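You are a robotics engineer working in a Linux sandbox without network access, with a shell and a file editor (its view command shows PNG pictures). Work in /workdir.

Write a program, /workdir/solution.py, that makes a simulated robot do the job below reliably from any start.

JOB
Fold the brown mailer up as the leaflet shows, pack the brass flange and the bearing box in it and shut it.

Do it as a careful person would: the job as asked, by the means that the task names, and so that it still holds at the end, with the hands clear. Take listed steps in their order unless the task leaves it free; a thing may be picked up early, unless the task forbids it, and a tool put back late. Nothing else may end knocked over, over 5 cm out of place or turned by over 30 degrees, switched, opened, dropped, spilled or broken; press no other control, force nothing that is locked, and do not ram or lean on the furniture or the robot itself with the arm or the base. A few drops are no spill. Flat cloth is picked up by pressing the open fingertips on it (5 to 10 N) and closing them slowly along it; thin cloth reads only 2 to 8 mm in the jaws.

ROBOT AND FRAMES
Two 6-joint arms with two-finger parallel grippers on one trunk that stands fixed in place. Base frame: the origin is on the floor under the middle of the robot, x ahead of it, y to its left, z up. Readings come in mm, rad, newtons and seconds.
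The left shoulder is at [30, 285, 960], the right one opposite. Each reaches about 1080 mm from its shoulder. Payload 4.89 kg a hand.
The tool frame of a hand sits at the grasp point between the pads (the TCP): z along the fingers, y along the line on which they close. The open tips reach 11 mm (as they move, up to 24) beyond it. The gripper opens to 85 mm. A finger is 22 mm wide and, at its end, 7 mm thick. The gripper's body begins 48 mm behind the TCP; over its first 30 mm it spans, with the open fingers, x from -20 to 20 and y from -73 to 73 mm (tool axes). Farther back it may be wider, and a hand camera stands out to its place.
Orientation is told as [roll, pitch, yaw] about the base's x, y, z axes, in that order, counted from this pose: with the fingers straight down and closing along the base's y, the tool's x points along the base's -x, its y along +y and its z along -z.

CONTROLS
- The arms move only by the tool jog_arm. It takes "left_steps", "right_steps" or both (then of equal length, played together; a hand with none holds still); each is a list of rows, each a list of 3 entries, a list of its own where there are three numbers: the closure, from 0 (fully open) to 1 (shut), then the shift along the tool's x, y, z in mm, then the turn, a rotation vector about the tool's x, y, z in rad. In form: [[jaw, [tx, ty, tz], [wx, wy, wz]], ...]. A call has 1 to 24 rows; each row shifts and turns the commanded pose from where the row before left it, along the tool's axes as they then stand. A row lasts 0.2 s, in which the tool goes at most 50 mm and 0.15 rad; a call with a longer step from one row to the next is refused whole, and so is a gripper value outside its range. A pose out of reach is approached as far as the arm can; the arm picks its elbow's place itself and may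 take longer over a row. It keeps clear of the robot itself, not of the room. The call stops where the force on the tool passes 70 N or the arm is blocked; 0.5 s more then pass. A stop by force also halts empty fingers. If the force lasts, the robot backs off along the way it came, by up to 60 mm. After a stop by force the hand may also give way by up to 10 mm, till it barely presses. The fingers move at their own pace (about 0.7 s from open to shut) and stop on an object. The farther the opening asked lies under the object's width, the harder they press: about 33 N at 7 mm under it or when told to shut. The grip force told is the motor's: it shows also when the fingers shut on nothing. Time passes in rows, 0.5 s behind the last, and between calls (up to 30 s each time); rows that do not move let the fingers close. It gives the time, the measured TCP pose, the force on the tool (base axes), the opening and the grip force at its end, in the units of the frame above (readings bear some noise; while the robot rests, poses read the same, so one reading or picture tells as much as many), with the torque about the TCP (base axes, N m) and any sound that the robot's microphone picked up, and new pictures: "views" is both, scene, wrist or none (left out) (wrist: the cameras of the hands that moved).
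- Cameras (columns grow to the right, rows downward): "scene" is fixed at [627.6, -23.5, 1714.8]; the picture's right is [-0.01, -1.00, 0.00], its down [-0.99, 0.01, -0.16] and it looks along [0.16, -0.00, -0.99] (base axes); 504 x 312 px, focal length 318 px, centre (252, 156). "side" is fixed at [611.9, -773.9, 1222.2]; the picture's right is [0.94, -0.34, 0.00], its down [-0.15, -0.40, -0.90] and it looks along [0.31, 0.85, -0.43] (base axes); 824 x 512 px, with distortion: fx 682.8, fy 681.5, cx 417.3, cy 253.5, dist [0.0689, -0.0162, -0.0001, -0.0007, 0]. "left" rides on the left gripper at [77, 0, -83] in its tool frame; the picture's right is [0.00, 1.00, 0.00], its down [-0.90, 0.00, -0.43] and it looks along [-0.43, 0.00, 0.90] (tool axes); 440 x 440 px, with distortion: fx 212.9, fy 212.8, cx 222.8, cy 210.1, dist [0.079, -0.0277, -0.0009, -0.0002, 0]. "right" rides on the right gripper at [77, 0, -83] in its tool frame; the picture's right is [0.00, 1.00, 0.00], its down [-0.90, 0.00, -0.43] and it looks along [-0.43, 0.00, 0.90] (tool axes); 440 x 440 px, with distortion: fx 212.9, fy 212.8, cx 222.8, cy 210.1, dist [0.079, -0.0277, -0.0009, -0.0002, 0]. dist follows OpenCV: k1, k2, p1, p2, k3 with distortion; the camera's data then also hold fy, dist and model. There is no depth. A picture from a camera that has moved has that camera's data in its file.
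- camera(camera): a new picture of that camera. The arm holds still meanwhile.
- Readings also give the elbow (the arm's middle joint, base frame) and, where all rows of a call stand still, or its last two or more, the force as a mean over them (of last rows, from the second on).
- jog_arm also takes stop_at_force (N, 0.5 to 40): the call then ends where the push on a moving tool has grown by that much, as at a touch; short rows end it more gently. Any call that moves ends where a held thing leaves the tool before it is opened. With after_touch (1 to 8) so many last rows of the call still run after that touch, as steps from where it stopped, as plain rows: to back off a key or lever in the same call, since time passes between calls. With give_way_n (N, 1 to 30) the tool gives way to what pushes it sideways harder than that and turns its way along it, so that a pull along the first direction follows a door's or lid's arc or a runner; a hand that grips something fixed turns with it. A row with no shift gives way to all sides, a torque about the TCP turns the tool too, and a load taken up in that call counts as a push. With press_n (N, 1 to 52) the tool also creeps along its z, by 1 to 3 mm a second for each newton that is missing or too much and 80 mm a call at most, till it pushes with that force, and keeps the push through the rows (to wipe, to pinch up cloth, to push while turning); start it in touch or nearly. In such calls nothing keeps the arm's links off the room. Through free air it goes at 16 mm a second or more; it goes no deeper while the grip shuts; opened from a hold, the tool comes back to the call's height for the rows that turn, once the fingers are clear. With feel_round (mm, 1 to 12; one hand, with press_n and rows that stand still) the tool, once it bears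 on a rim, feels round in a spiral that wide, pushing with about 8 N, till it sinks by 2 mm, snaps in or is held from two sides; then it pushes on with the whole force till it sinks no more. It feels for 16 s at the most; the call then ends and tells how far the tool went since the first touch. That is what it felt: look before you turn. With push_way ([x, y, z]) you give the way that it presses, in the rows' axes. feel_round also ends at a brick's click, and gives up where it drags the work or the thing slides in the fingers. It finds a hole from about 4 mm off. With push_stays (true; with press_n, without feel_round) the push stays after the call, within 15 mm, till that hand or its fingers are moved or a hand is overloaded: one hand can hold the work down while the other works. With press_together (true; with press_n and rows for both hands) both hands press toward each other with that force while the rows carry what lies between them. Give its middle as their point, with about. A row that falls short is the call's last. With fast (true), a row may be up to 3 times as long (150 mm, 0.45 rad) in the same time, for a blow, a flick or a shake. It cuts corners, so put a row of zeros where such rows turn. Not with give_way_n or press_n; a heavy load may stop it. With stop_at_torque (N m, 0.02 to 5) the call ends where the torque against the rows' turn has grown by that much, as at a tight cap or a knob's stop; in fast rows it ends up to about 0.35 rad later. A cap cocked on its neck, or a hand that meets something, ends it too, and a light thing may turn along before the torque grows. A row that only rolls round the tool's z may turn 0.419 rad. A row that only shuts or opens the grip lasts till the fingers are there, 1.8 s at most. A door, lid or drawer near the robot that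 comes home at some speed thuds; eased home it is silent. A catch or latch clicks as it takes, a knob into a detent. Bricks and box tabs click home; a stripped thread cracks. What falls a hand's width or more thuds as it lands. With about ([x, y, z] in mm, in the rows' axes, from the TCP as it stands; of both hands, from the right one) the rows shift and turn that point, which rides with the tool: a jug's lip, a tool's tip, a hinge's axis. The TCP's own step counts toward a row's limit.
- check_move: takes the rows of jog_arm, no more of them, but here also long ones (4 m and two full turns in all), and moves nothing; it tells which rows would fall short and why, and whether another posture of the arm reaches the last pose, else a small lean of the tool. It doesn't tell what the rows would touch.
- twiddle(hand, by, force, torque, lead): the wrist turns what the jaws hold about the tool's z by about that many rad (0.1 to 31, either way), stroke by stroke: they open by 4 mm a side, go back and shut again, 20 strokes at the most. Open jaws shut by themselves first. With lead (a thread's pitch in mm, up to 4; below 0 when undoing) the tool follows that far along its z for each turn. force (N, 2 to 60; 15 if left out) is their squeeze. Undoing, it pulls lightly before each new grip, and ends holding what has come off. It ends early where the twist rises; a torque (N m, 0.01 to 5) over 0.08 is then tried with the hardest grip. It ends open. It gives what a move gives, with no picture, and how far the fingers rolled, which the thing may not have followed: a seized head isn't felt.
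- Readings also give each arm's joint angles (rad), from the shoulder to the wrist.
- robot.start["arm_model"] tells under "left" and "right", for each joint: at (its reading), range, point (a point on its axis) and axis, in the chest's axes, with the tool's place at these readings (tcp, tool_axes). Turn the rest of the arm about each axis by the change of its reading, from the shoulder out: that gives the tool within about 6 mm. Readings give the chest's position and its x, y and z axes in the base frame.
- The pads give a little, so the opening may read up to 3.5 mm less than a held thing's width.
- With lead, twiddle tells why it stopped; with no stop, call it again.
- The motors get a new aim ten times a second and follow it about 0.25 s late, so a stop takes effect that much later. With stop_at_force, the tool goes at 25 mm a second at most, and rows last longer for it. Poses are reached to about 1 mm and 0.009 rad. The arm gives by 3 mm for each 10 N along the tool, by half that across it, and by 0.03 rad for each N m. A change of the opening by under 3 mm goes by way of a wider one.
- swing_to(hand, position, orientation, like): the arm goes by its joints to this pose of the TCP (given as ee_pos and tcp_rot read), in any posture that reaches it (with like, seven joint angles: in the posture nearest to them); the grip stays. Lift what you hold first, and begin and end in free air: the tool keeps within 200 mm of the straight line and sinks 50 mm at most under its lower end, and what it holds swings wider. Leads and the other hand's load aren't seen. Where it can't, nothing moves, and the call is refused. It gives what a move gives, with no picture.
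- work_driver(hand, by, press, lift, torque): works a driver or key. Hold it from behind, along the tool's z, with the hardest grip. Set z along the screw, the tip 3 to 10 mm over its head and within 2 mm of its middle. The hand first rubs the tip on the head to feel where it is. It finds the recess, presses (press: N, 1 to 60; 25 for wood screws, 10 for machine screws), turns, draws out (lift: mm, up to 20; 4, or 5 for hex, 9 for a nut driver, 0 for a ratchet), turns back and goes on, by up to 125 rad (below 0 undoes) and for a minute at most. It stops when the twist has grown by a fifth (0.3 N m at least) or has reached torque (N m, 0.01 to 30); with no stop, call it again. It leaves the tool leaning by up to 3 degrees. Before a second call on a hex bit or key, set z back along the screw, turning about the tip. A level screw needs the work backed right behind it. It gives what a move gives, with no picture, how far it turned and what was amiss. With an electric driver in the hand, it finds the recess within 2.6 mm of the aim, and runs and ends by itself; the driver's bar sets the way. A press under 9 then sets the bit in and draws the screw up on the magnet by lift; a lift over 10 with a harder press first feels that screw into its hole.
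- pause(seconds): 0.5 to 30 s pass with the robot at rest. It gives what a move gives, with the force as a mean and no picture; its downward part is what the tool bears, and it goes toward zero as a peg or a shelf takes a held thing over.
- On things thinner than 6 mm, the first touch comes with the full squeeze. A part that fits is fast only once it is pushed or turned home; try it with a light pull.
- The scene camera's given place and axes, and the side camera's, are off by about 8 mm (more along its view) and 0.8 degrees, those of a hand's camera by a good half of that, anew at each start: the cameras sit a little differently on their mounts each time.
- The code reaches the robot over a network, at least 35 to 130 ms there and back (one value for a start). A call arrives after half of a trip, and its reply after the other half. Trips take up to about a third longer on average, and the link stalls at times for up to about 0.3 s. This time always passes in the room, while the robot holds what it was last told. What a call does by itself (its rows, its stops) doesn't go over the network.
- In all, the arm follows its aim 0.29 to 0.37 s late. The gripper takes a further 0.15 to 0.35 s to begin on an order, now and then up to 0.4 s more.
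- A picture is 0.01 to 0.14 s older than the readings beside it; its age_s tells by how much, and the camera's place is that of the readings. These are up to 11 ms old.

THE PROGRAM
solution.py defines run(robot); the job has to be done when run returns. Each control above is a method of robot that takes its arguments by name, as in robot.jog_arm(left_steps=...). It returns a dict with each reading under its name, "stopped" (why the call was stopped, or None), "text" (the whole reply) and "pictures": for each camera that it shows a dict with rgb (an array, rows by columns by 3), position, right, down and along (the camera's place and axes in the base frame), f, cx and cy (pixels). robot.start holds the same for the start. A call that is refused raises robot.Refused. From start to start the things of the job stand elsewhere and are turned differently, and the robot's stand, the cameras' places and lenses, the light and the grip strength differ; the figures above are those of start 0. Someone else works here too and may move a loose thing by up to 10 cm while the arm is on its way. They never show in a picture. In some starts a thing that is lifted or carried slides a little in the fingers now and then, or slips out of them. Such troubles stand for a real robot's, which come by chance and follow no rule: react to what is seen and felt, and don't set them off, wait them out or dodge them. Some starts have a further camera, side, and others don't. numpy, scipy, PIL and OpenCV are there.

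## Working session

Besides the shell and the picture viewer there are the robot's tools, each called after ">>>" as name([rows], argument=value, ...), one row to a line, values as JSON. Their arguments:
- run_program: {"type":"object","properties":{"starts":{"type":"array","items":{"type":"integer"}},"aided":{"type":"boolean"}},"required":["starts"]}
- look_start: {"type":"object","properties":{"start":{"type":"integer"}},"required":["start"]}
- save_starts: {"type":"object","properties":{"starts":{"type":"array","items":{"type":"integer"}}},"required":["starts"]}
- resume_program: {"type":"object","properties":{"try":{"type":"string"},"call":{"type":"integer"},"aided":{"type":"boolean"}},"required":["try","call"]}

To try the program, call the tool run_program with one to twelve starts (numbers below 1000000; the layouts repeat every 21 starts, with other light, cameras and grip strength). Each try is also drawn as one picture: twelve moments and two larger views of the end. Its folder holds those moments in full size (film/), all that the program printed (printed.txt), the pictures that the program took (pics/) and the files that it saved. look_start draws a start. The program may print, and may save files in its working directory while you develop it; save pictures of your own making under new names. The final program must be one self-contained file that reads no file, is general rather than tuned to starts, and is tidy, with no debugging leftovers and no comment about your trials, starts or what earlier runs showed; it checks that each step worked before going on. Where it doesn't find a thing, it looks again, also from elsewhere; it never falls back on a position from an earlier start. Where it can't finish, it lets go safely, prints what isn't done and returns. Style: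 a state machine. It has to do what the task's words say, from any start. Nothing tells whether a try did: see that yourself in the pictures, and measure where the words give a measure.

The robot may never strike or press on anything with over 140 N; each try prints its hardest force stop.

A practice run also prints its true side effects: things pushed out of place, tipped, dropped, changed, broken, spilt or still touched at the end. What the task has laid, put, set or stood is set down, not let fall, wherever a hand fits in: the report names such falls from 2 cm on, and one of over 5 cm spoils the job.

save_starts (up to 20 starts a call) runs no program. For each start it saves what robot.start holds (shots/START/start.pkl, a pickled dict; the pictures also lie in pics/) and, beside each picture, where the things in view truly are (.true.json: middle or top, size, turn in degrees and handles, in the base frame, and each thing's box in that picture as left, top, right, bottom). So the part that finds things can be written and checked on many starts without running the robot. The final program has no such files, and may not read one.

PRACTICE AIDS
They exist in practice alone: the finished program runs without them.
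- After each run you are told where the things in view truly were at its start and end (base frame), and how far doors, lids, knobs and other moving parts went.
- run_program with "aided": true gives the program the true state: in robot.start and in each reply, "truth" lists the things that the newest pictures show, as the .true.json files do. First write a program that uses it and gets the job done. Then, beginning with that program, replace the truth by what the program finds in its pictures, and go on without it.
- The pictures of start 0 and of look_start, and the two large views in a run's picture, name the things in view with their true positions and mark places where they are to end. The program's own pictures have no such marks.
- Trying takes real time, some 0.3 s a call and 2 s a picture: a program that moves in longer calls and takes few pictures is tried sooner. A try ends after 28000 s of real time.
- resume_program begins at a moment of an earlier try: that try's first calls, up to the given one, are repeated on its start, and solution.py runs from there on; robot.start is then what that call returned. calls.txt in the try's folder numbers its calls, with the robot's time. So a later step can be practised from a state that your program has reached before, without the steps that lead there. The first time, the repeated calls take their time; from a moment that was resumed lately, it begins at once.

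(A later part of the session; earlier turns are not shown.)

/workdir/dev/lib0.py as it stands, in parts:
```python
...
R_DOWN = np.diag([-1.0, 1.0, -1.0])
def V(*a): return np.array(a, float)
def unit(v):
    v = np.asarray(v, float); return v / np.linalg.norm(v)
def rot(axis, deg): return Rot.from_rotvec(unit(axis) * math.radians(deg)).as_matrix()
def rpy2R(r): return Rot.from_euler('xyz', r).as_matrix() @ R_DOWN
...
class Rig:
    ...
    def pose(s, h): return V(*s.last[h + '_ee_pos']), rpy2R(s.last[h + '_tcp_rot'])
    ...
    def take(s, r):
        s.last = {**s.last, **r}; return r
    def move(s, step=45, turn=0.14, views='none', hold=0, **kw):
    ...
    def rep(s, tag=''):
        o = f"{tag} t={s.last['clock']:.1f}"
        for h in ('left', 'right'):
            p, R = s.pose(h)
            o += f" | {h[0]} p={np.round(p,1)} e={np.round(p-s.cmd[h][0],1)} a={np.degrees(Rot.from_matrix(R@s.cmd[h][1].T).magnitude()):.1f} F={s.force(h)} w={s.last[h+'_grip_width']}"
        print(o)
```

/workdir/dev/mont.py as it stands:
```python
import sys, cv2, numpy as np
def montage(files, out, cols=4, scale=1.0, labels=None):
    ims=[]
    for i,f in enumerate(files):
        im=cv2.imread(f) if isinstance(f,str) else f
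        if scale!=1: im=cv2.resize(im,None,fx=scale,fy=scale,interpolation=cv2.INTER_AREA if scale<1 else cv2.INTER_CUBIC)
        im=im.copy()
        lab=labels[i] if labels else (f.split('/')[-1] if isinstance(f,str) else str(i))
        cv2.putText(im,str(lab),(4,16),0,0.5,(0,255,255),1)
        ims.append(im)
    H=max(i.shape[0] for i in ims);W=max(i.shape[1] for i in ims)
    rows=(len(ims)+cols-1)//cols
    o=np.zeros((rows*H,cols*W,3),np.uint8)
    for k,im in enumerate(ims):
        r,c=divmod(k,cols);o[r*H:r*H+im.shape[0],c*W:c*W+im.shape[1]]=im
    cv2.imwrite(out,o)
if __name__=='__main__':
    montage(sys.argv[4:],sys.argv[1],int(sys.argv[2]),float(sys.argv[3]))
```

>>> run_program(starts=[0], aided=true)

```text
start 0: the program ran to its end; ended at 60 s after 40 calls; force stops 0; side effects: sp mailer is still touched; picture: runs/003_start0/film.png
truly, at the start (base frame, mm): brown mailer middle [730.0, -39.0, 741.0], turned -104.0 degrees; brass flange middle [863.0, -244.0, 748.0], turned -62.0 degrees; brown mailer inside top [734.0, -40.0, 743.0], turned -104.0 degrees; bearing box middle [905.0, 182.0, 749.0], turned 33.0 degrees; brown mailer left front ear middle [675.0, 86.0, 741.0], turned to -0.0 degrees (shut 90.0, open 0.0); brown mailer front wall middle [649.0, -19.0, 741.0], turned to -0.0 degrees (shut 90.0, open 0.0); brown mailer left wall top middle [765.0, 108.0, 741.0], turned to 0.0 degrees (shut 90.0, open 0.0); brown mailer left inner wall middle [773.0, 139.0, 741.0], turned to 0.0 degrees (shut 90.0, open 0.0); brown mailer left outer wall middle [757.0, 76.0, 741.0], turned to -0.0 degrees (shut 90.0, open 0.0); brown mailer right inner wall middle [687.0, -217.0, 741.0], turned to 0.0 degrees (shut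 90.0, open 0.0); brown mailer right wall top middle [695.0, -186.0, 741.0], turned to 0.0 degrees (shut 90.0, open 0.0); brown mailer right front ear middle [625.0, -125.0, 741.0], turned to -0.0 degrees (shut 90.0, open 0.0); brown mailer right outer wall middle [702.0, -154.0, 741.0], turned to -0.0 degrees (shut 90.0, open 0.0); brown mailer left back ear middle [835.0, 48.0, 741.0], turned to 0.0 degrees (shut 90.0, open 0.0); brown mailer right back ear middle [784.0, -164.0, 741.0], turned to 0.0 degrees (shut 90.0, open 0.0); brown mailer back wall middle [811.0, -58.0, 741.0], turned to -0.0 degrees (shut 90.0, open 0.0)
truly, at the end (base frame, mm): brown mailer middle [734.0, -23.0, 741.0], turned -101.0 degrees; brass flange middle [863.0, -244.0, 748.0], turned -62.0 degrees; brown mailer inside top [738.0, -24.0, 743.0], turned -101.0 degrees; bearing box middle [905.0, 182.0, 749.0], turned 33.0 degrees; brown mailer front wall middle [652.0, -8.0, 742.0], turned to 0.2 degrees (shut 90.0, open 0.0); brown mailer back wall middle [816.0, -39.0, 742.0], turned to 0.0 degrees (shut 90.0, open 0.0); brown mailer left outer wall middle [755.0, 93.0, 741.0], turned to 0.0 degrees (shut 90.0, open 0.0); brown mailer left front ear middle [673.0, 98.0, 742.0], turned to 0.2 degrees (shut 90.0, open 0.0); brown mailer right outer wall middle [712.0, -139.0, 742.0], turned to 0.4 degrees (shut 90.0, open 0.0); brown mailer left back ear middle [834.0, 68.0, 742.0], turned to 0.2 degrees (shut 90.0, open 0.0); brown mailer left wall top middle [761.0, 125.0, 742.0], turned to 0.0 degrees (shut 90.0, open 0.0); brown mailer right front ear middle [633.0, -115.0, 742.0], turned to 0.0 degrees (shut 90.0, open 0.0); brown mailer right back ear middle [795.0, -145.0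, 742.0], turned to 0.0 degrees (shut 90.0, open 0.0); brown mailer right wall top middle [706.0, -172.0, 742.0], turned to 0.0 degrees (shut 90.0, open 0.0); brown mailer lid middle [897.0, -54.0, 742.0], turned to -0.0 degrees (shut 90.0, open 0.0); brown mailer left inner wall middle [767.0, 157.0, 742.0], turned to 0.0 degrees (shut 90.0, open 0.0)
truly, parts that move: brown mailer left front ear turns from 90 (shut) to 0 (open) degrees: -0 at the start, -0 to 0.2 on the way, 0.2 at the end; brown mailer front wall turns from 90 (shut) to 0 (open) degrees: -0 at the start, -0 to 0.2 on the way, 0.2 at the end; brown mailer left wall top turns from 90 (shut) to 0 (open) degrees: 0 at the start, 0 to 0 on the way, 0 at the end; brown mailer left inner wall turns from 90 (shut) to 0 (open) degrees: 0 at the start, 0 to 0 on the way, 0 at the end; brown mailer left outer wall turns from 90 (shut) to 0 (open) degrees: -0 at the start, -0 to -0 on the way, 0 at the end; brown mailer right inner wall turns from 90 (shut) to 0 (open) degrees: 0 at the start, 0 to 0 on the way, -0 at the end; brown mailer right wall top turns from 90 (shut) to 0 (open) degrees: 0 at the start, 0 to 0 on the way, 0 at the end; brown mailer right front ear turns from 90 (shut) to 0 (open) degrees: -0 at the start, -0 to -0 on the way, 0 at the end

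STOPPED stopped in row 9 (left hand): the force on the tool changed by as much as was asked; the commanded pose now lies on the row's line, as far along as the tool got
touch 0.50 t=40.8 | l p=[699.5 300.1 762.3] e=[0. 0. 0.] a=0.0 F=[-0.6  0.3  0.4] w=42.7 | r p=[ 550.  -399.1  999. ] e=[ 0.   0.9 -1. ] a=0.0 F=[-0.8  0.   1.1] w=85.2
 t=42.5 | l p=[700.3 299.3 774.6] e=[ 0.3 -0.7 -0.4] a=0.4 F=[ 0.   1.1 -0.4] w=64.1 | r p=[ 550.  -399.1  999. ] e=[ 0.   0.9 -1. ] a=0.0 F=[-0.4  0.7 -0.6] w=85.2
STOPPED stopped in row 12 (left hand): the force on the tool changed by as much as was asked; the commanded pose now lies on the row's line, as far along as the tool got
touch 0.25 t=45.5 | l p=[700.5 299.8 758.1] e=[0. 0. 0.] a=0.0 F=[-0.1 -0.5  1.7] w=64.1 | r p=[ 550.  -399.1  999. ] e=[ 0.   0.9 -1. ] a=0.0 F=[ 0.2  1.  -0.3] w=85.2
 t=47.3 | l p=[699.6 299.7 774.8] e=[-0.4 -0.3 -0.2] a=0.2 F=[0.5 0.  0.1] w=84.6 | r p=[ 550.1 -399.1  999. ] e=[ 0.1  0.9 -1. ] a=0.0 F=[0.8 0.3 0. ] w=85.2
STOPPED stopped in row 16 (left hand): the force on the tool changed by as much as was asked; the commanded pose now lies on the row's line, as far along as the tool got
touch 0.00 t=51.0 | l p=[699.8 299.9 750.9] e=[0. 0. 0.] a=0.0 F=[-0.1  0.6  0.6] w=85.2 | r p=[ 550.  -399.1  999. ] e=[ 0.   0.9 -1. ] a=0.0 F=[-0.9 -0.2 -0.1] w=85.2
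STOPPED stopped in row 9 (left hand): the force on the tool changed by as much as was asked; the commanded pose now lies on the row's line, as far along as the tool got
touch card t=56.7 | l p=[729.6 -39.5 753.7] e=[0. 0. 0.] a=0.0 F=[-0.5 -0.6  1.8] w=85.2 | r p=[ 550.  -399.   999.2] e=[ 0.   1.  -0.8] a=0.0 F=[-0.2  0.5  0.9] w=85.2
clock: 58.5 ; left_ee_pos: [729.5, -39.6, 753.3] ; left_tcp_rot: [0.0, 0.0, -0.248] ; left_contact_force: [-2.9, 0.7, 10.1] ; left_mean force: [-2.4, 1.12, 7.97] ; left_still pressing with: 10 ; left_torque: [0.08, 0.0, 0.01] ; left_grip_width: 85.6 ; left_finger_force: 1.8
clock: 60.5 ; left_ee_pos: [730.0, -11.4, 752.9] ; left_tcp_rot: [-0.01, -0.003, -0.007] ; left_contact_force: [-2.4, -3.5, 10.6] ; left_torque: [-0.22, 0.07, -0.21] ; left_grip_width: 85.9 ; left_finger_force: 3.7
 t=60.5 | l p=[730.  -11.4 752.9] e=[ 0.5 -1.8 -0.4] a=0.7 F=[-2.4 -3.5 10.6] w=85.9 | r p=[ 549.8 -399.   999.3] e=[-0.2  1.  -0.7] a=0.0 F=[ 0.3  0.3 -0.4] w=85.2
[{'name': 'brown mailer', 'centre': [734.0, -23.0, 741.0], 'size': [176.0, 108.0, 3.0], 'yaw': -101.0, 'tilt': 0, 'foot_top_z': [740.0, 743.0]}] dict_keys(['scene'])
```

```bash
cd /workdir; R=runs/003_start0; head -32 $R/printed.txt | sed 's/| r p=.*//' | cut -c1-520; cat > dev/ortho.py <<'E'
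import json, cv2, numpy as np
def load(f):
    c=json.load(open(f.replace('.png','.json'))); c['rgb']=cv2.imread(f)[...,::-1]; return c
def project(c,P):
    d=P-np.array(c['position']); z=d@np.array(c['along']); x=d@np.array(c['right'])/z; y=d@np.array(c['down'])/z
    if 'dist' in c:
        k1,k2,p1,p2,k3=c['dist']; r=x*x+y*y; r=np.minimum(r,3); s=1+k1*r+k2*r*r+k3*r**3
        x,y=x*s+2*p1*x*y+p2*(r+2*x*x), y*s+p1*(r+2*y*y)+2*p2*x*y
    return np.stack([c['f']*x+c['cx'],c.get('fy',c['f'])*y+c['cy']],-1)
def ortho(c,ctr,yaw,x0,x1,y0,y1,s,z=743):
    a=np.radians(yaw); X,Y=np.meshgrid(np.arange(x0,x1,1/s),np.arange(y1,y0,-1/s))
    P=np.stack([ctr[0]+X*np.cos(a)-Y*np.sin(a),ctr[1]+X*np.sin(a)+Y*np.cos(a),X*0+z],-1)
    uv=project(c,P).astype(np.float32)
    im=cv2.remap(np.ascontiguousarray(c['rgb'][...,::-1]),uv[...,0],uv[...,1],cv2.INTER_CUBIC)
    for x in range(-300,301,20):
        if x0<x<x1: cv2.line(im,(int((x-x0)*s),0),(int((x-x0)*s),10),(0,255,255)); cv2.putText(im,str(x),(int((x-x0)*s)-12,22),0,0.4,(0,255,255))
        if y0<x<y1: cv2.line(im,(0,int((y1-x)*s)),(10,int((y1-x)*s)),(0,255,255)); cv2.putText(im,str(x),(12,int((y1-x)*s)+4),0,0.4,(0,255,255))
        for y in range(-300,301,20): cv2.circle(im,(int((x-x0)*s),int((y1-y)*s)),1,(0,255,255),-1)
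    return im
E
ls $R/pics | grep png; python3 - <<'E'
import sys,glob; sys.path.insert(0,'dev')
from ortho import *
from mont import montage
F=sorted(glob.glob('runs/003_start0/pics/*left.png'))[1:]
montage([ortho(load(F[0]),(730,-39),-103.6,-230,10,-130,130,3.4),ortho(load(F[3]),(730,-39),-103.6,-230,10,30,290,3.4)],'view/a.png',2)
E
```

```text
 t=4.3 | l p=[818.3  59.5 835.7] e=[-39.2  16.9  19. ] a=3.0 F=[0.1 0.6 1.7] w=85.0 
clock: 4.3 ; left_ee_pos: [818.3, 59.5, 835.7] ; left_tcp_rot: [0.002, 0.302, -0.22] ; left_contact_force: [0.1, 0.6, 1.7] ; left_torque: [-0.01, -0.04, 0.0] ; left_grip_width: 85.0 ; left_finger_force: 0.1
 t=5.4 | l p=[815.8  49.9 834.1] e=[ 11.5 220.8  17.4] a=3.1 F=[-0.2  0.5 -0.9] w=85.0 
clock: 5.4 ; left_ee_pos: [815.8, 49.9, 834.1] ; left_tcp_rot: [0.002, 0.301, -0.218] ; left_contact_force: [-0.2, 0.5, -0.9] ; left_torque: [-0.02, 0.0, -0.01] ; left_grip_width: 85.0 ; left_finger_force: 0.0
 t=6.5 | l p=[803.4  27.9 830.7] e=[30.7 77.5 14. ] a=3.0 F=[ 0.4 -0.1  0.4] w=85.0 
clock: 6.5 ; left_ee_pos: [803.4, 27.9, 830.7] ; left_tcp_rot: [0.002, 0.304, -0.218] ; left_contact_force: [0.4, -0.1, 0.4] ; left_torque: [0.0, 0.01, 0.02] ; left_grip_width: 85.0 ; left_finger_force: 0.0
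 t=7.5 | l p=[805.1  28.4 830.1] e=[-156.7   22.1   13.4] a=3.1 F=[-0.4 -0.4 -1. ] w=85.0 
clock: 7.5 ; left_ee_pos: [805.1, 28.4, 830.1] ; left_tcp_rot: [0.002, 0.302, -0.218] ; left_contact_force: [-0.4, -0.4, -1.0] ; left_torque: [0.01, 0.02, 0.01] ; left_grip_width: 85.0 ; left_finger_force: 0.0
 t=8.6 | l p=[804.7  26.4 829.9] e=[-108.7  214.2   13.2] a=3.2 F=[0.9 0.1 0.1] w=85.0 
clock: 8.6 ; left_ee_pos: [804.7, 26.4, 829.9] ; left_tcp_rot: [0.002, 0.3, -0.218] ; left_contact_force: [0.9, 0.1, 0.1] ; left_torque: [-0.01, 0.02, -0.01] ; left_grip_width: 85.0 ; left_finger_force: 0.1
 t=9.6 | l p=[805.4  26.5 830.2] e=[-219.5  139.    13.5] a=3.2 F=[1.  0.4 0.8] w=85.0 
clock: 9.6 ; left_ee_pos: [805.4, 26.5, 830.2] ; left_tcp_rot: [0.0, 0.299, -0.218] ; left_contact_force: [1.0, 0.4, 0.8] ; left_torque: [0.0, -0.01, 0.03] ; left_grip_width: 85.0 ; left_finger_force: 0.0
 t=10.7 | l p=[806.2  25.4 831.1] e=[-121.7  113.7 -135.6] a=3.4 F=[-0.1  0.   0.8] w=85.0 
clock: 10.7 ; left_ee_pos: [806.2, 25.4, 831.1] ; left_tcp_rot: [0.0, 0.295, -0.22] ; left_contact_force: [-0.1, 0.0, 0.8] ; left_torque: [-0.02, 0.0, 0.0] ; left_grip_width: 85.0 ; left_finger_force: 0.1
 t=13.6 | l p=[699.  300.2 779.1] e=[-1.   0.2 -0.9] a=0.3 F=[ 0.3  0.6 -0.1] w=0.0 
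STOPPED stopped in row 8 (left hand): the force on the tool changed by as much as was asked; the commanded pose now lies on the row's line, as far along as the tool got
clock: 15.8 ; left_ee_pos: [699.7, 299.8, 763.8] ; left_tcp_rot: [-0.004, -0.002, -0.002] ; left_contact_force: [0.5, -0.1, 1.4] ; left_torque: [-0.01, -0.02, 0.0] ; left_grip_width: 0.0 ; left_finger_force: 26.7 ; stopped in row 8 (left hand): the force on the tool changed by as much as was asked; the commanded pose now lies on the row's line, as far along as the tool got
hold t=17.4 | l p=[699.7 299.8 763.8] e=[0. 0. 0.] a=0.1 F=[-0.1  1.   0. ] w=0.0 
hold t=19.0 | l p=[699.7 299.8 763.8] e=[0. 0. 0.] a=0.1 F=[0.8 0.3 0. ] w=0.0 
down2 t=20.6 | l p=[700.2 299.8 763.8] e=[0.5 0.  2. ] a=0.0 F=[-3.1  0.2  3.9] w=0.0 
down2 t=22.1 | l p=[700.2 299.8 763.7] e=[0.5 0.  3.9] a=0.0 F=[-3.3  0.5 10.8] w=0.0 
down2 t=23.7 | l p=[700.2 299.8 763.7] e=[0.5 0.  5.9] a=0.0 F=[-3.6  0.5 15. ] w=0.0 
hold t=25.3 | l p=[700.2 299.8 763.7] e=[0.5 0.  5.9] a=0.0 F=[-5.1  0.3 15. ] w=0.0 
hold t=26.9 | l p=[700.2 299.8 763.7] e=[0.5 0.  5.9] a=0.0 F=[-3.8  0.9 16. ] w=0.0 
other t=28.1 | l p=[700.2 299.8 763.7] e=[0.5 0.  5.9] a=0.0 F=[-4.5  0.6 15.5] w=0.0 
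slide t=29.9 | l p=[707.8 299.4 763.9] e=[-1.9 -0.4  6.1] a=0.3 F=[-10.9   0.5  16.9] w=0.0 
slide t=31.6 | l p=[710.9 306.7 764.1] e=[ 1.2 -3.1  6.3] a=0.4 F=[-1.5 -9.3 16.5] w=0.0 
up t=32.6 | l p=[709.8 308.8 787.7] e=[ 0.1 -1.  -0.1] a=0.1 F=[-0.7  0.3  0.6] w=0.0 
 t=34.4 | l p=[700.1 300.1 776. ] e=[0.1 0.1 1. ] a=0.2 F=[-0.4  0.7 -0.2] w=21.0 
STOPPED stopped in row 8 (left hand): the force on the tool changed by as much as was asked; the commanded pose now lies on the row's line, as far along as the tool got
touch 0.75 t=36.6 | l p=[700.5 300.  764.1] e=[0. 0. 0.] a=0.0 F=[ 0.  -0.3  1.1] w=21.0 
 t=38.4 | l p=[699.8 300.  774.5] e=[-0.2  0.  -0.5] a=0.3 F=[ 0.   0.3 -0.9] w=42.7 
000_left.png
000_right.png
000_scene.png
000_side.png
003_left.png
006_left.png
008_left.png
010_left.png
012_left.png
014_left.png
017_left.png
049_scene.png
```

View /workdir/view/a.png

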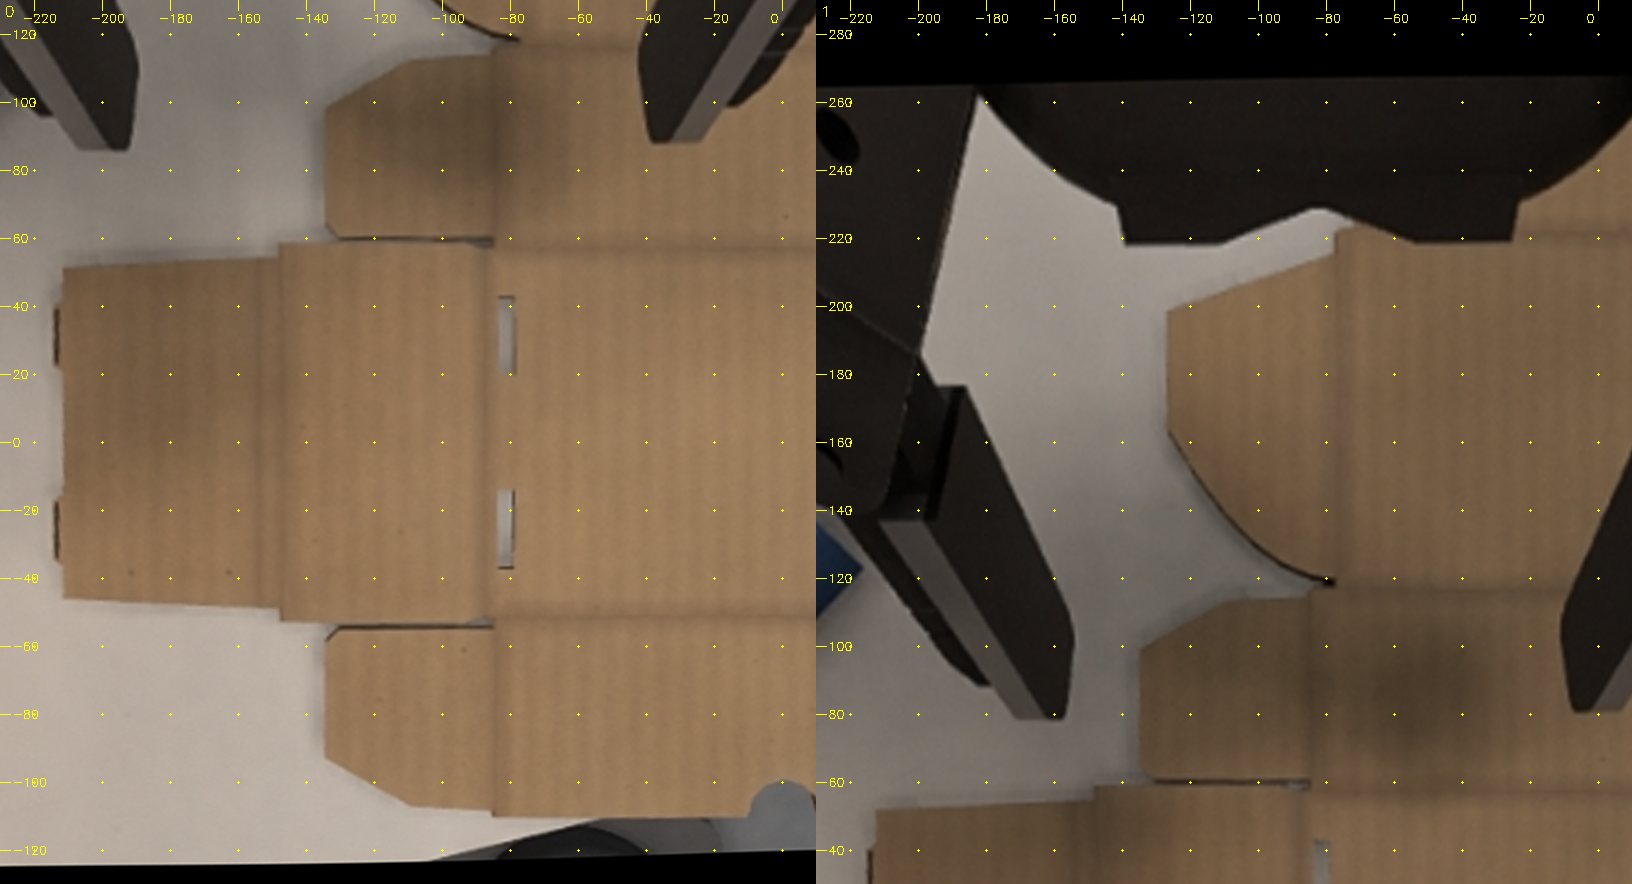

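```bash
cd /workdir
cat > dev/kin.py <<'E'
import pickle, numpy as np
from lib0 import *
S=pickle.load(open('/workdir/shots/0/start.pkl','rb'))
IDX=[0,1,3,4,5,6]
class Arm:
    def __init__(s,h):
        m=S['arm_model'][h]; s.at=np.array(m['at'])[IDX]; s.pt=np.array(m['point'])[IDX]+V(0,0,960); s.ax=np.array([unit(a) for a in np.array(m['axis'])[IDX]])
        s.rng=np.array(m['range'])[IDX]; s.tcp=V(*m['tcp'])+V(0,0,960); s.R=np.array(m['tool_axes']).T
    def fk(s,q):
        R=np.eye(3); t=np.zeros(3); P=[];A=[]
        for i in range(6):
            P.append(R@s.pt[i]+t); A.append(R@s.ax[i])
            Ri=cv2.Rodrigues(s.ax[i]*(q[i]-s.at[i]))[0]
            t=t+R@(s.pt[i]-Ri@s.pt[i]); R=R@Ri
        return R@s.tcp+t,R@s.R,np.array(P),np.array(A)
    def ik(s,p,R,q=None):
        q=s.at.copy() if q is None else q.copy()
        for it in range(100):
            p1,R1,P,A=s.fk(q)
            e=np.r_[p-p1,300*cv2.Rodrigues(R@R1.T)[0].ravel()]
            n=np.linalg.norm(e)
            if n<0.1: break
            if n>60: e*=60/n
            J=np.vstack([np.cross(A,p1-P).T,300*A.T])
            q+=J.T@np.linalg.solve(J@J.T+100*np.eye(6),e)
        return q,n
if __name__=='__main__':
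    L=Arm('left')
    print(L.fk(np.array([-0.122,-0.202,2.349,2.03,1.576,-0.126]))[0])
    for p,R in [(V(818,59.5,835.7),rpy2R([0,0.302,-0.22])),(V(805,26.5,830),rpy2R([0,0.3,-0.22])),(V(1050.9,70.3,1080.5),rpy2R([0,-0.96,0])),(V(800,0,764),R_DOWN)]:
        q,n=L.ik(p,R); print(np.degrees(q).round(),n)
    for y in (0,100,200,-100):
      for tilt in (0,20,45):
        for x in range(700,1200,10):
            q,n=L.ik(V(x,y,770),rot([0,1,0],-tilt)@R_DOWN)
            if n>1 or q[2]<0.3: print('y',y,'tilt',tilt,'max x',x-10); break
E
cd dev; python3 kin.py; cd ..
cat >> dev/lib0.py <<'E'

def tip_len(jaw): return 10.9 + math.sqrt(57.15 ** 2 - (42.5 * (1 - jaw) - 5.44) ** 2) - 43.46
def frame(z, x):
    z = unit(z); x = unit(np.asarray(x, float) - z * np.dot(x, z)); return np.stack([x, np.cross(z, x), z], 1)
class Box:
    def __init__(s, c, yaw):
        s.c = V(c[0], c[1], 740); s.yaw = yaw; s.Q = rot([0, 0, 1], yaw)
    def P(s, *p): return s.c + s.Q @ V(*p)
    def way(s, p, z, x, jaw=1, off=(0, 0, 0)):
        R = s.Q @ frame(z, x)
        return (s.P(*p) - R @ (V(0, 0, tip_len(jaw)) + V(*off)), R, jaw)
TR = {}
def look(g, tag='', cams=('side',)):
    seen = {}
    for c in cams:
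        r = g.r.camera(camera=c)
        for t in r.get('truth', []): seen[t['name'].replace('brown mailer', '').strip()] = t
    TR.update(seen)
    m = seen.get('')
    ab = lambda n: ''.join(w[0] for w in n.split()) + ('g' if n.endswith('wing') else '')
    print(' ', tag, f"t={g.last['clock']:.0f}", (m['centre'], m['yaw'], m['tilt']) if m else None, ' '.join(f"{ab(n)}={t['now']:.0f}" for n, t in sorted(seen.items()) if 'now' in t and abs(t['now']) > 1))
    return seen
def rep1(g, h, tag='', B=None):
    p, R = g.pose(h); Q = np.eye(3) if B is None else B.Q
    tp = p + R[:, 2] * tip_len(1 - min(g.last[h + '_grip_width'], 85) / 85)
    if B is not None: tp = Q.T @ (tp - B.c)
    F = V(*g.last.get(h + '_mean force', g.last[h + '_contact_force']))
    print(f"{tag} {h[0]} tip={np.round(tp,1)} e={np.round(Q.T@(p-g.cmd[h][0]),1)} F={np.round(Q.T@F,1)} w={g.last[h+'_grip_width']}", g.last.get('sound', ''))
E
sed -i 's/s.last = {\*\*s.last, \*\*r}; return r/s.last = r; return r/' dev/lib0.py
cat > dev/e3.py <<'E'
def run(robot):
    g = Rig(robot)
    # gripper silhouettes
    g.move(left=[(V(600, 100, 950), R_DOWN, 1)], right=[(V(600, -200, 1000), R_DOWN, 0)])
    Rr = frame((0, 1, -0.2), (-1, 0, 0)); 
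    Rc = rot([0, 0, 1], 25.4) @ frame((0, 1, 0), (-1, 0, 0))
    cam = V(630, -110, 1000)
    g.move(right=[(cam - Rc @ V(77, 0, -83), Rc, 0)]); g.rep()
    for yaw, j in ((0, 1), (90, 1), (90, 0.5), (90, 0)):
        g.move(left=[(V(580, 130, 950), rot([0, 0, 1], -yaw) @ R_DOWN, j)], hold=4); g.rep()
        robot.camera(camera='right')
    g.move(right=[(V(550, -250, 950), R_DOWN, 1)], left=[(V(600, 150, 900), R_DOWN, 1)])
    B = Box((730, -39), -103.6)
    zl = (0.6, 0, -1)
    g.move(left=[B.way((-30, 20, 60), zl, (0, -1, 0)), B.way((-30, 20, 12), zl, (0, -1, 0))])
    g.move(left=[B.way((-30, 20, 2), zl, (0, -1, 0))], step=3, hold=3); rep1(g, 'left', 'hold', B)
    zr = (0, 1, -1); xr = (1, 0, 0)
    g.move(right=[B.way((50, -150, 60), zr, xr), B.way((50, -135, -12), zr, xr)]); g.rep()
    def at(a, r=48):
        a = math.radians(a); n = V(0, -math.sin(a) * -1, math.cos(a)); d = V(0, -math.cos(a), math.sin(a))
        p = V(50, -54.1, 1.5) + r * d - 1.5 * n
        return p
    def way(a, r=48):
        return B.way(at(a, r), zr, xr, off=(0, 7 * np.sign(frame(zr, xr)[2, 1]), 0))
    g.move(right=[way(-8, 52)], step=10, hold=3); rep1(g, 'right', 'under', B)
    for top in (30, 60, 90, 120):
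        for a in range(0 if top == 30 else top - 30, top + 1, 10):
            g.move(right=[way(a, 52 if a < 20 else 45)], step=5, hold=3); rep1(g, 'right', f'a={a}', B)
        look(g, f'held {top}')
        g.move(right=[way(a, 45) for a in range(top, max(top - 61, -1), -10)], step=5, hold=3); rep1(g, 'left', 'hold', B)
        look(g, 'released')
    robot.pause(seconds=20); look(g, 'later')
E
cat dev/lib0.py dev/e3.py > solution.py
```

```text
[388.35848313 326.57185539 910.69877459]
[16. 77.  7. 67. 89.  3.] 0.03396886681176781
[18. 79.  4. 66. 88.  5.] 0.08298340086824293
[ 15.  76.   3. 133. 102.   9.] 0.08498047290274766
[ 21.  63.  50. 112.  90.  21.] 0.030160005771310814
y 0 tilt 0 max x 870
y 0 tilt 20 max x 950
y 0 tilt 45 max x 1010
y 100 tilt 0 max x 910
y 100 tilt 20 max x 990
y 100 tilt 45 max x 1050
y 200 tilt 0 max x 940
y 200 tilt 20 max x 1020
y 200 tilt 45 max x 1080
y -100 tilt 0 max x 810
y -100 tilt 20 max x 890
y -100 tilt 45 max x 950
```

>>> run_program(starts=[0], aided=true)

```text
start 0: the program ran to its end; ended at 97 s after 45 calls; force stops 0; side effects: sp mailer is still touched; picture: runs/004_start0/film.png
truly, at the start (base frame, mm): brown mailer middle [730.0, -39.0, 741.0], turned -104.0 degrees; brass flange middle [863.0, -244.0, 748.0], turned -62.0 degrees; brown mailer inside top [734.0, -40.0, 743.0], turned -104.0 degrees; bearing box middle [905.0, 182.0, 749.0], turned 33.0 degrees; brown mailer left front ear middle [675.0, 86.0, 741.0], turned to -0.0 degrees (shut 90.0, open 0.0); brown mailer front wall middle [649.0, -19.0, 741.0], turned to -0.0 degrees (shut 90.0, open 0.0); brown mailer left wall top middle [765.0, 108.0, 741.0], turned to 0.0 degrees (shut 90.0, open 0.0); brown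 mailer left inner wall middle [773.0, 139.0, 741.0], turned to 0.0 degrees (shut 90.0, open 0.0); brown mailer left outer wall middle [757.0, 76.0, 741.0], turned to -0.0 degrees (shut 90.0, open 0.0); brown mailer right inner wall middle [687.0, -217.0, 741.0], turned to 0.0 degrees (shut 90.0, open 0.0); brown mailer right wall top middle [695.0, -186.0, 741.0], turned to 0.0 degrees (shut 90.0, open 0.0); brown mailer right front ear middle [625.0, -125.0, 741.0], turned to -0.0 degrees (shut 90.0, open 0.0); brown mailer right outer wall middle [702.0, -154.0, 741.0], turned to -0.0 degrees (shut 90.0, open 0.0); brown mailer left back ear middle [835.0, 48.0, 741.0], turned to 0.0 degrees (shut 90.0, open 0.0); brown mailer right back ear middle [784.0, -164.0, 741.0], turned to 0.0 degrees (shut 90.0, open 0.0); brown mailer back wall middle [811.0, -58.0, 741.0], turned to -0.0 degrees (shut 90.0, open 0.0)
truly, at the end (base frame, mm): brown mailer middle [751.0, -41.0, 741.0], turned -95.0 degrees; brass flange middle [863.0, -244.0, 748.0], turned -62.0 degrees; brown mailer inside top [755.0, -42.0, 743.0], turned -95.0 degrees; bearing box middle [905.0, 182.0, 749.0], turned 33.0 degrees; brown mailer front wall middle [671.0, -34.0, 755.0], turned to 26.7 degrees (shut 90.0, open 0.0); brown mailer left outer wall middle [761.0, 76.0, 742.0], turned to 0.3 degrees (shut 90.0, open 0.0); brown mailer back wall middle [834.0, -48.0, 741.0], turned to 0.0 degrees (shut 90.0, open 0.0); brown mailer right front ear middle [663.0, -143.0, 754.0], turned to 0.0 degrees (shut 90.0, open 0.0); brown mailer left back ear middle [842.0, 60.0, 742.0], turned to 0.0 degrees (shut 90.0, open 0.0); brown mailer left front ear middle [681.0, 74.0, 754.0], turned to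 0.0 degrees (shut 90.0, open 0.0); brown mailer left wall top middle [763.0, 109.0, 742.0], turned to -0.0 degrees (shut 90.0, open 0.0); brown mailer left inner wall middle [766.0, 141.0, 742.0], turned to -0.0 degrees (shut 90.0, open 0.0); brown mailer right outer wall middle [741.0, -159.0, 741.0], turned to 0.0 degrees (shut 90.0, open 0.0); brown mailer lid middle [916.0, -55.0, 741.0], turned to -0.0 degrees (shut 90.0, open 0.0); brown mailer right back ear middle [824.0, -156.0, 742.0], turned to 0.0 degrees (shut 90.0, open 0.0); brown mailer left lid wing middle [924.0, 43.0, 742.0], turned to 0.0 degrees (shut 90.0, open 0.0)
truly, parts that move: brown mailer left front ear turns from 90 (shut) to 0 (open) degrees: -0 at the start, -0 to -0 on the way, 0 at the end; brown mailer front wall turns from 90 (shut) to 0 (open) degrees: -0 at the start, -0 to 55.7 on the way, 26.7 at the end; brown mailer left wall top turns from 90 (shut) to 0 (open) degrees: 0 at the start, 0 to 0 on the way, -0 at the end; brown mailer left inner wall turns from 90 (shut) to 0 (open) degrees: 0 at the start, 0 to 0 on the way, -0 at the end; brown mailer left outer wall turns from 90 (shut) to 0 (open) degrees: -0 at the start, -0 to 0.4 on the way, 0.3 at the end; brown mailer right inner wall turns from 90 (shut) to 0 (open) degrees: 0 at the start, 0 to 0 on the way, 0 at the end; brown mailer right wall top turns from 90 (shut) to 0 (open) degrees: 0 at the start, 0 to 0 on the way, -0 at the end; brown mailer right front ear turns from 90 (shut) to 0 (open) degrees: -0 at the start, -0 to -0 on the way, 0 at the end
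9 129.9 950.9] e=[-0.1 -0.1  0.9] a=0.2 F=[ 0.1 -0.4  0.6] w=85.1 | r p=[665.   -2.2 999.8] e=[ 1.  -0.2 -0.2] a=0.1 F=[-0.7  0.1  0.1] w=85.2
hold l tip=[-30.4  20.1   4.2] e=[-0.3  0.1  2.2] F=[-0.2 -1.4  4.3] w=0.0 
 t=26.6 | l p=[759.6  -2.1 765.1] e=[0.2 0.3 2.2] a=0.2 F=[-1.2 -1.4  4.3] w=0.0 | r p=[569.9 -50.7 746.2] e=[-0.4  1.1  1. ] a=0.1 F=[ 0.  -0.3 -0.7] w=0.2
under r tip=[  50.1 -111.   -13. ] e=[ 0.1 -0.7 -0.8] F=[ 1.  -2.6 -0.2] w=0.2 
a=0 r tip=[  49.2 -110.8   -4.8] e=[-0.8  0.2  0.1] F=[ 0.7 -1.2 -1.2] w=0.2 
a=10 r tip=[  49.6 -110.5    3.6] e=[-0.5 -0.  -0.5] F=[-0.   0.3 -1.7] w=0.2 
a=20 r tip=[  49.8 -103.3   10.3] e=[-0.3 -1.4 -0.1] F=[ 3.1 -5.2 -1.8] w=0.2 
a=30 r tip=[ 50.2 -99.7  16.4] e=[ 0.1 -0.9 -1.3] F=[ 3.7 -5.6 -2.1] w=0.2 
  held 30 t=36 ([739.0, -39.0, 745.0], -101.0, 3) bw=3 fw=14
hold l tip=[-31.5  20.9   4.3] e=[-1.4  0.9  2.3] F=[-1.1  1.7  4.2] w=0.0 
  released t=39 ([738.0, -39.0, 741.0], -101.0, 0) fw=3
a=30 r tip=[  50.3 -100.1   17.2] e=[ 0.2 -1.3 -0.5] F=[ 1.2 -3.  -3. ] w=0.2 
a=40 r tip=[ 50.9 -96.1  22.9] e=[ 0.8 -1.5 -1.3] F=[ 3.  -6.3 -2. ] w=0.2 
a=50 r tip=[ 51.  -91.2  29.2] e=[ 0.9 -1.9 -0.8] F=[ 2.7 -5.2 -1.9] w=0.2 
a=60 r tip=[ 50.8 -84.7  34.1] e=[ 0.8 -1.8 -0.6] F=[ 2.7 -4.8 -1. ] w=0.2 
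  held 60 t=47 ([742.0, -40.0, 744.0], -99.0, 2) bw=2 fw=37
hold l tip=[-31.1  20.5   4.3] e=[-1.   0.4  2.3] F=[-1.4  1.2  4.1] w=0.0 
  released t=51 ([741.0, -40.0, 741.0], -100.0, 0) fw=11
a=60 r tip=[ 50.9 -83.6  33.5] e=[ 0.8 -0.7 -1.2] F=[ 1.2 -3.1 -1.9] w=0.2 
a=70 r tip=[ 50.8 -76.8  38.2] e=[ 0.7 -1.  -0. ] F=[ 0.9 -4.  -1.4] w=0.2 
a=80 r tip=[ 50.8 -69.2  40.8] e=[ 0.7 -0.8  0.2] F=[ 2.2 -3.9 -1. ] w=0.2 
a=90 r tip=[ 50.4 -61.2  41.4] e=[ 0.3 -0.6 -0.2] F=[ 2.  -3.2 -0.6] w=0.2 
  held 90 t=60 ([751.0, -41.0, 742.0], -95.0, 0) fw=56
hold l tip=[-31.2  20.8   4.2] e=[-1.1  0.7  2.2] F=[-0.8  1.6  4.8] w=0.0 
  released t=64 ([751.0, -41.0, 741.0], -95.0, 0) fw=27
a=90 r tip=[ 49.3 -60.5  41.9] e=[-0.7  0.1  0.3] F=[-0.   0.4  0.3] w=0.2 
a=100 r tip=[ 49.2 -53.1  41.9] e=[-0.8 -0.4  0.8] F=[-0.1  0.3  0.1] w=0.2 
a=110 r tip=[ 49.6 -45.8  39.4] e=[-0.4 -0.7  0. ] F=[-0.3  0.1  0. ] w=0.2 
a=120 r tip=[ 50.  -38.2  36.3] e=[-0.1 -0.4  0. ] F=[ 0.1  0.1 -0. ] w=0.2 
  held 120 t=72 ([751.0, -41.0, 741.0], -95.0, 0) fw=27
hold l tip=[-31.   20.7   4.2] e=[-1.   0.7  2.2] F=[-0.7  1.2  4.4] w=0.0 
  released t=77 ([751.0, -41.0, 741.0], -95.0, 0) fw=27
  later t=77 ([751.0, -41.0, 741.0], -95.0, 0) fw=27
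```

```bash
cd /workdir; R=runs/004_start0; ls $R/pics | grep png | tr '\n' ' '; python3 - <<'E'
import sys,glob; sys.path.insert(0,'dev')
from mont import *
R='runs/004_start0/pics/'
F=sorted(glob.glob(R+'*right.png'))[1:5]
S=sorted(glob.glob(R+'*side.png'))[1:]
ims=[cv2.imread(f) for f in F]+[cv2.imread(S[i])[72:512,0:440] for i in (0,2,4,6)]
montage(ims,'view/a.png',4)
E
```

```text
000_left.png 000_right.png 000_scene.png 000_side.png 005_right.png 007_right.png 010_right.png 012_right.png 025_side.png 028_side.png 034_side.png 037_side.png 043_side.png 046_side.png 052_side.png 055_side.png 058_side.png 
```

View /workdir/view/a.png

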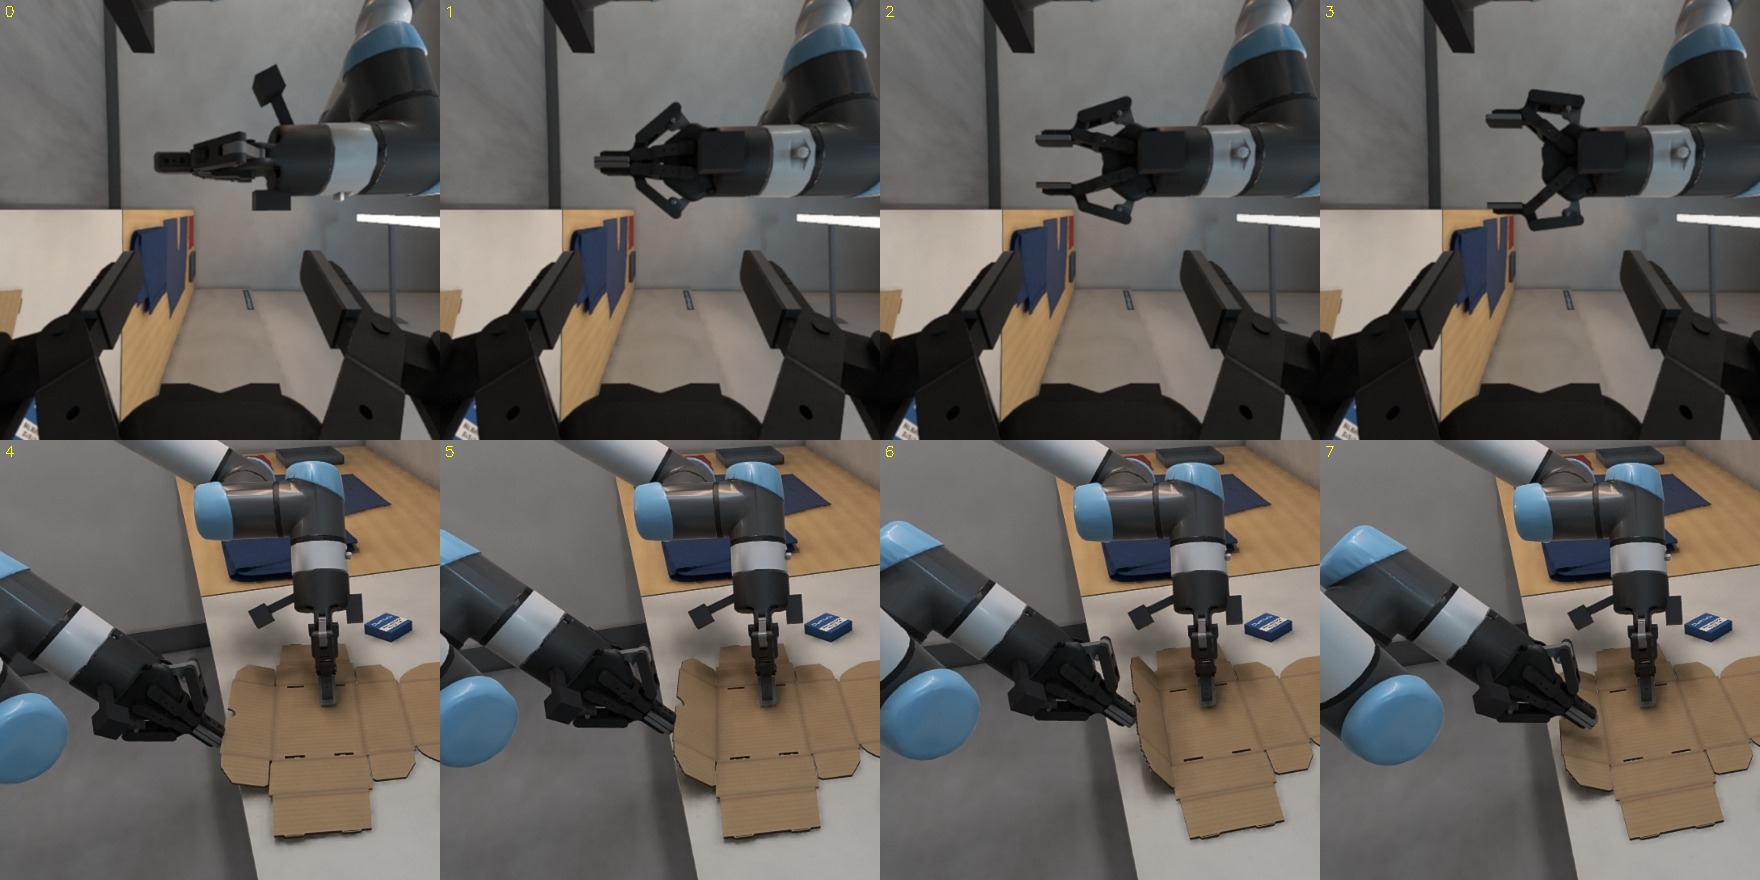

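```bash
cd /workdir; python3 - <<'E'
import sys,glob; sys.path.insert(0,'dev')
from ortho import *
from mont import montage
F=sorted(glob.glob('runs/004_start0/pics/*right.png'))[1:5]
ims=[]
s=2.6
for f in F:
    c=load(f)
    X,Z=np.meshgrid(np.arange(-115,85,1/s),np.arange(200,-35,-1/s))
    P=np.stack([580+X,X*0+130,950+Z],-1)
    uv=project(c,P).astype(np.float32)
    im=cv2.remap(np.ascontiguousarray(c['rgb'][...,::-1]),uv[...,0],uv[...,1],cv2.INTER_CUBIC)
    im=(255*(im/255.)**0.55).astype(np.uint8)
    for x in range(-100,81,20):
        cv2.putText(im,str(x),(int((x+115)*s)-12,30),0,0.4,(0,0,255))
        for z in range(-20,200,20): cv2.circle(im,(int((x+115)*s),int((200-z)*s)),1,(0,0,255),-1); cv2.putText(im,str(z),(0,int((200-z)*s)+4),0,0.4,(0,0,255))
    ims.append(im)
montage(ims,'view/a.png',4)
E
```

```text
(no output)
```

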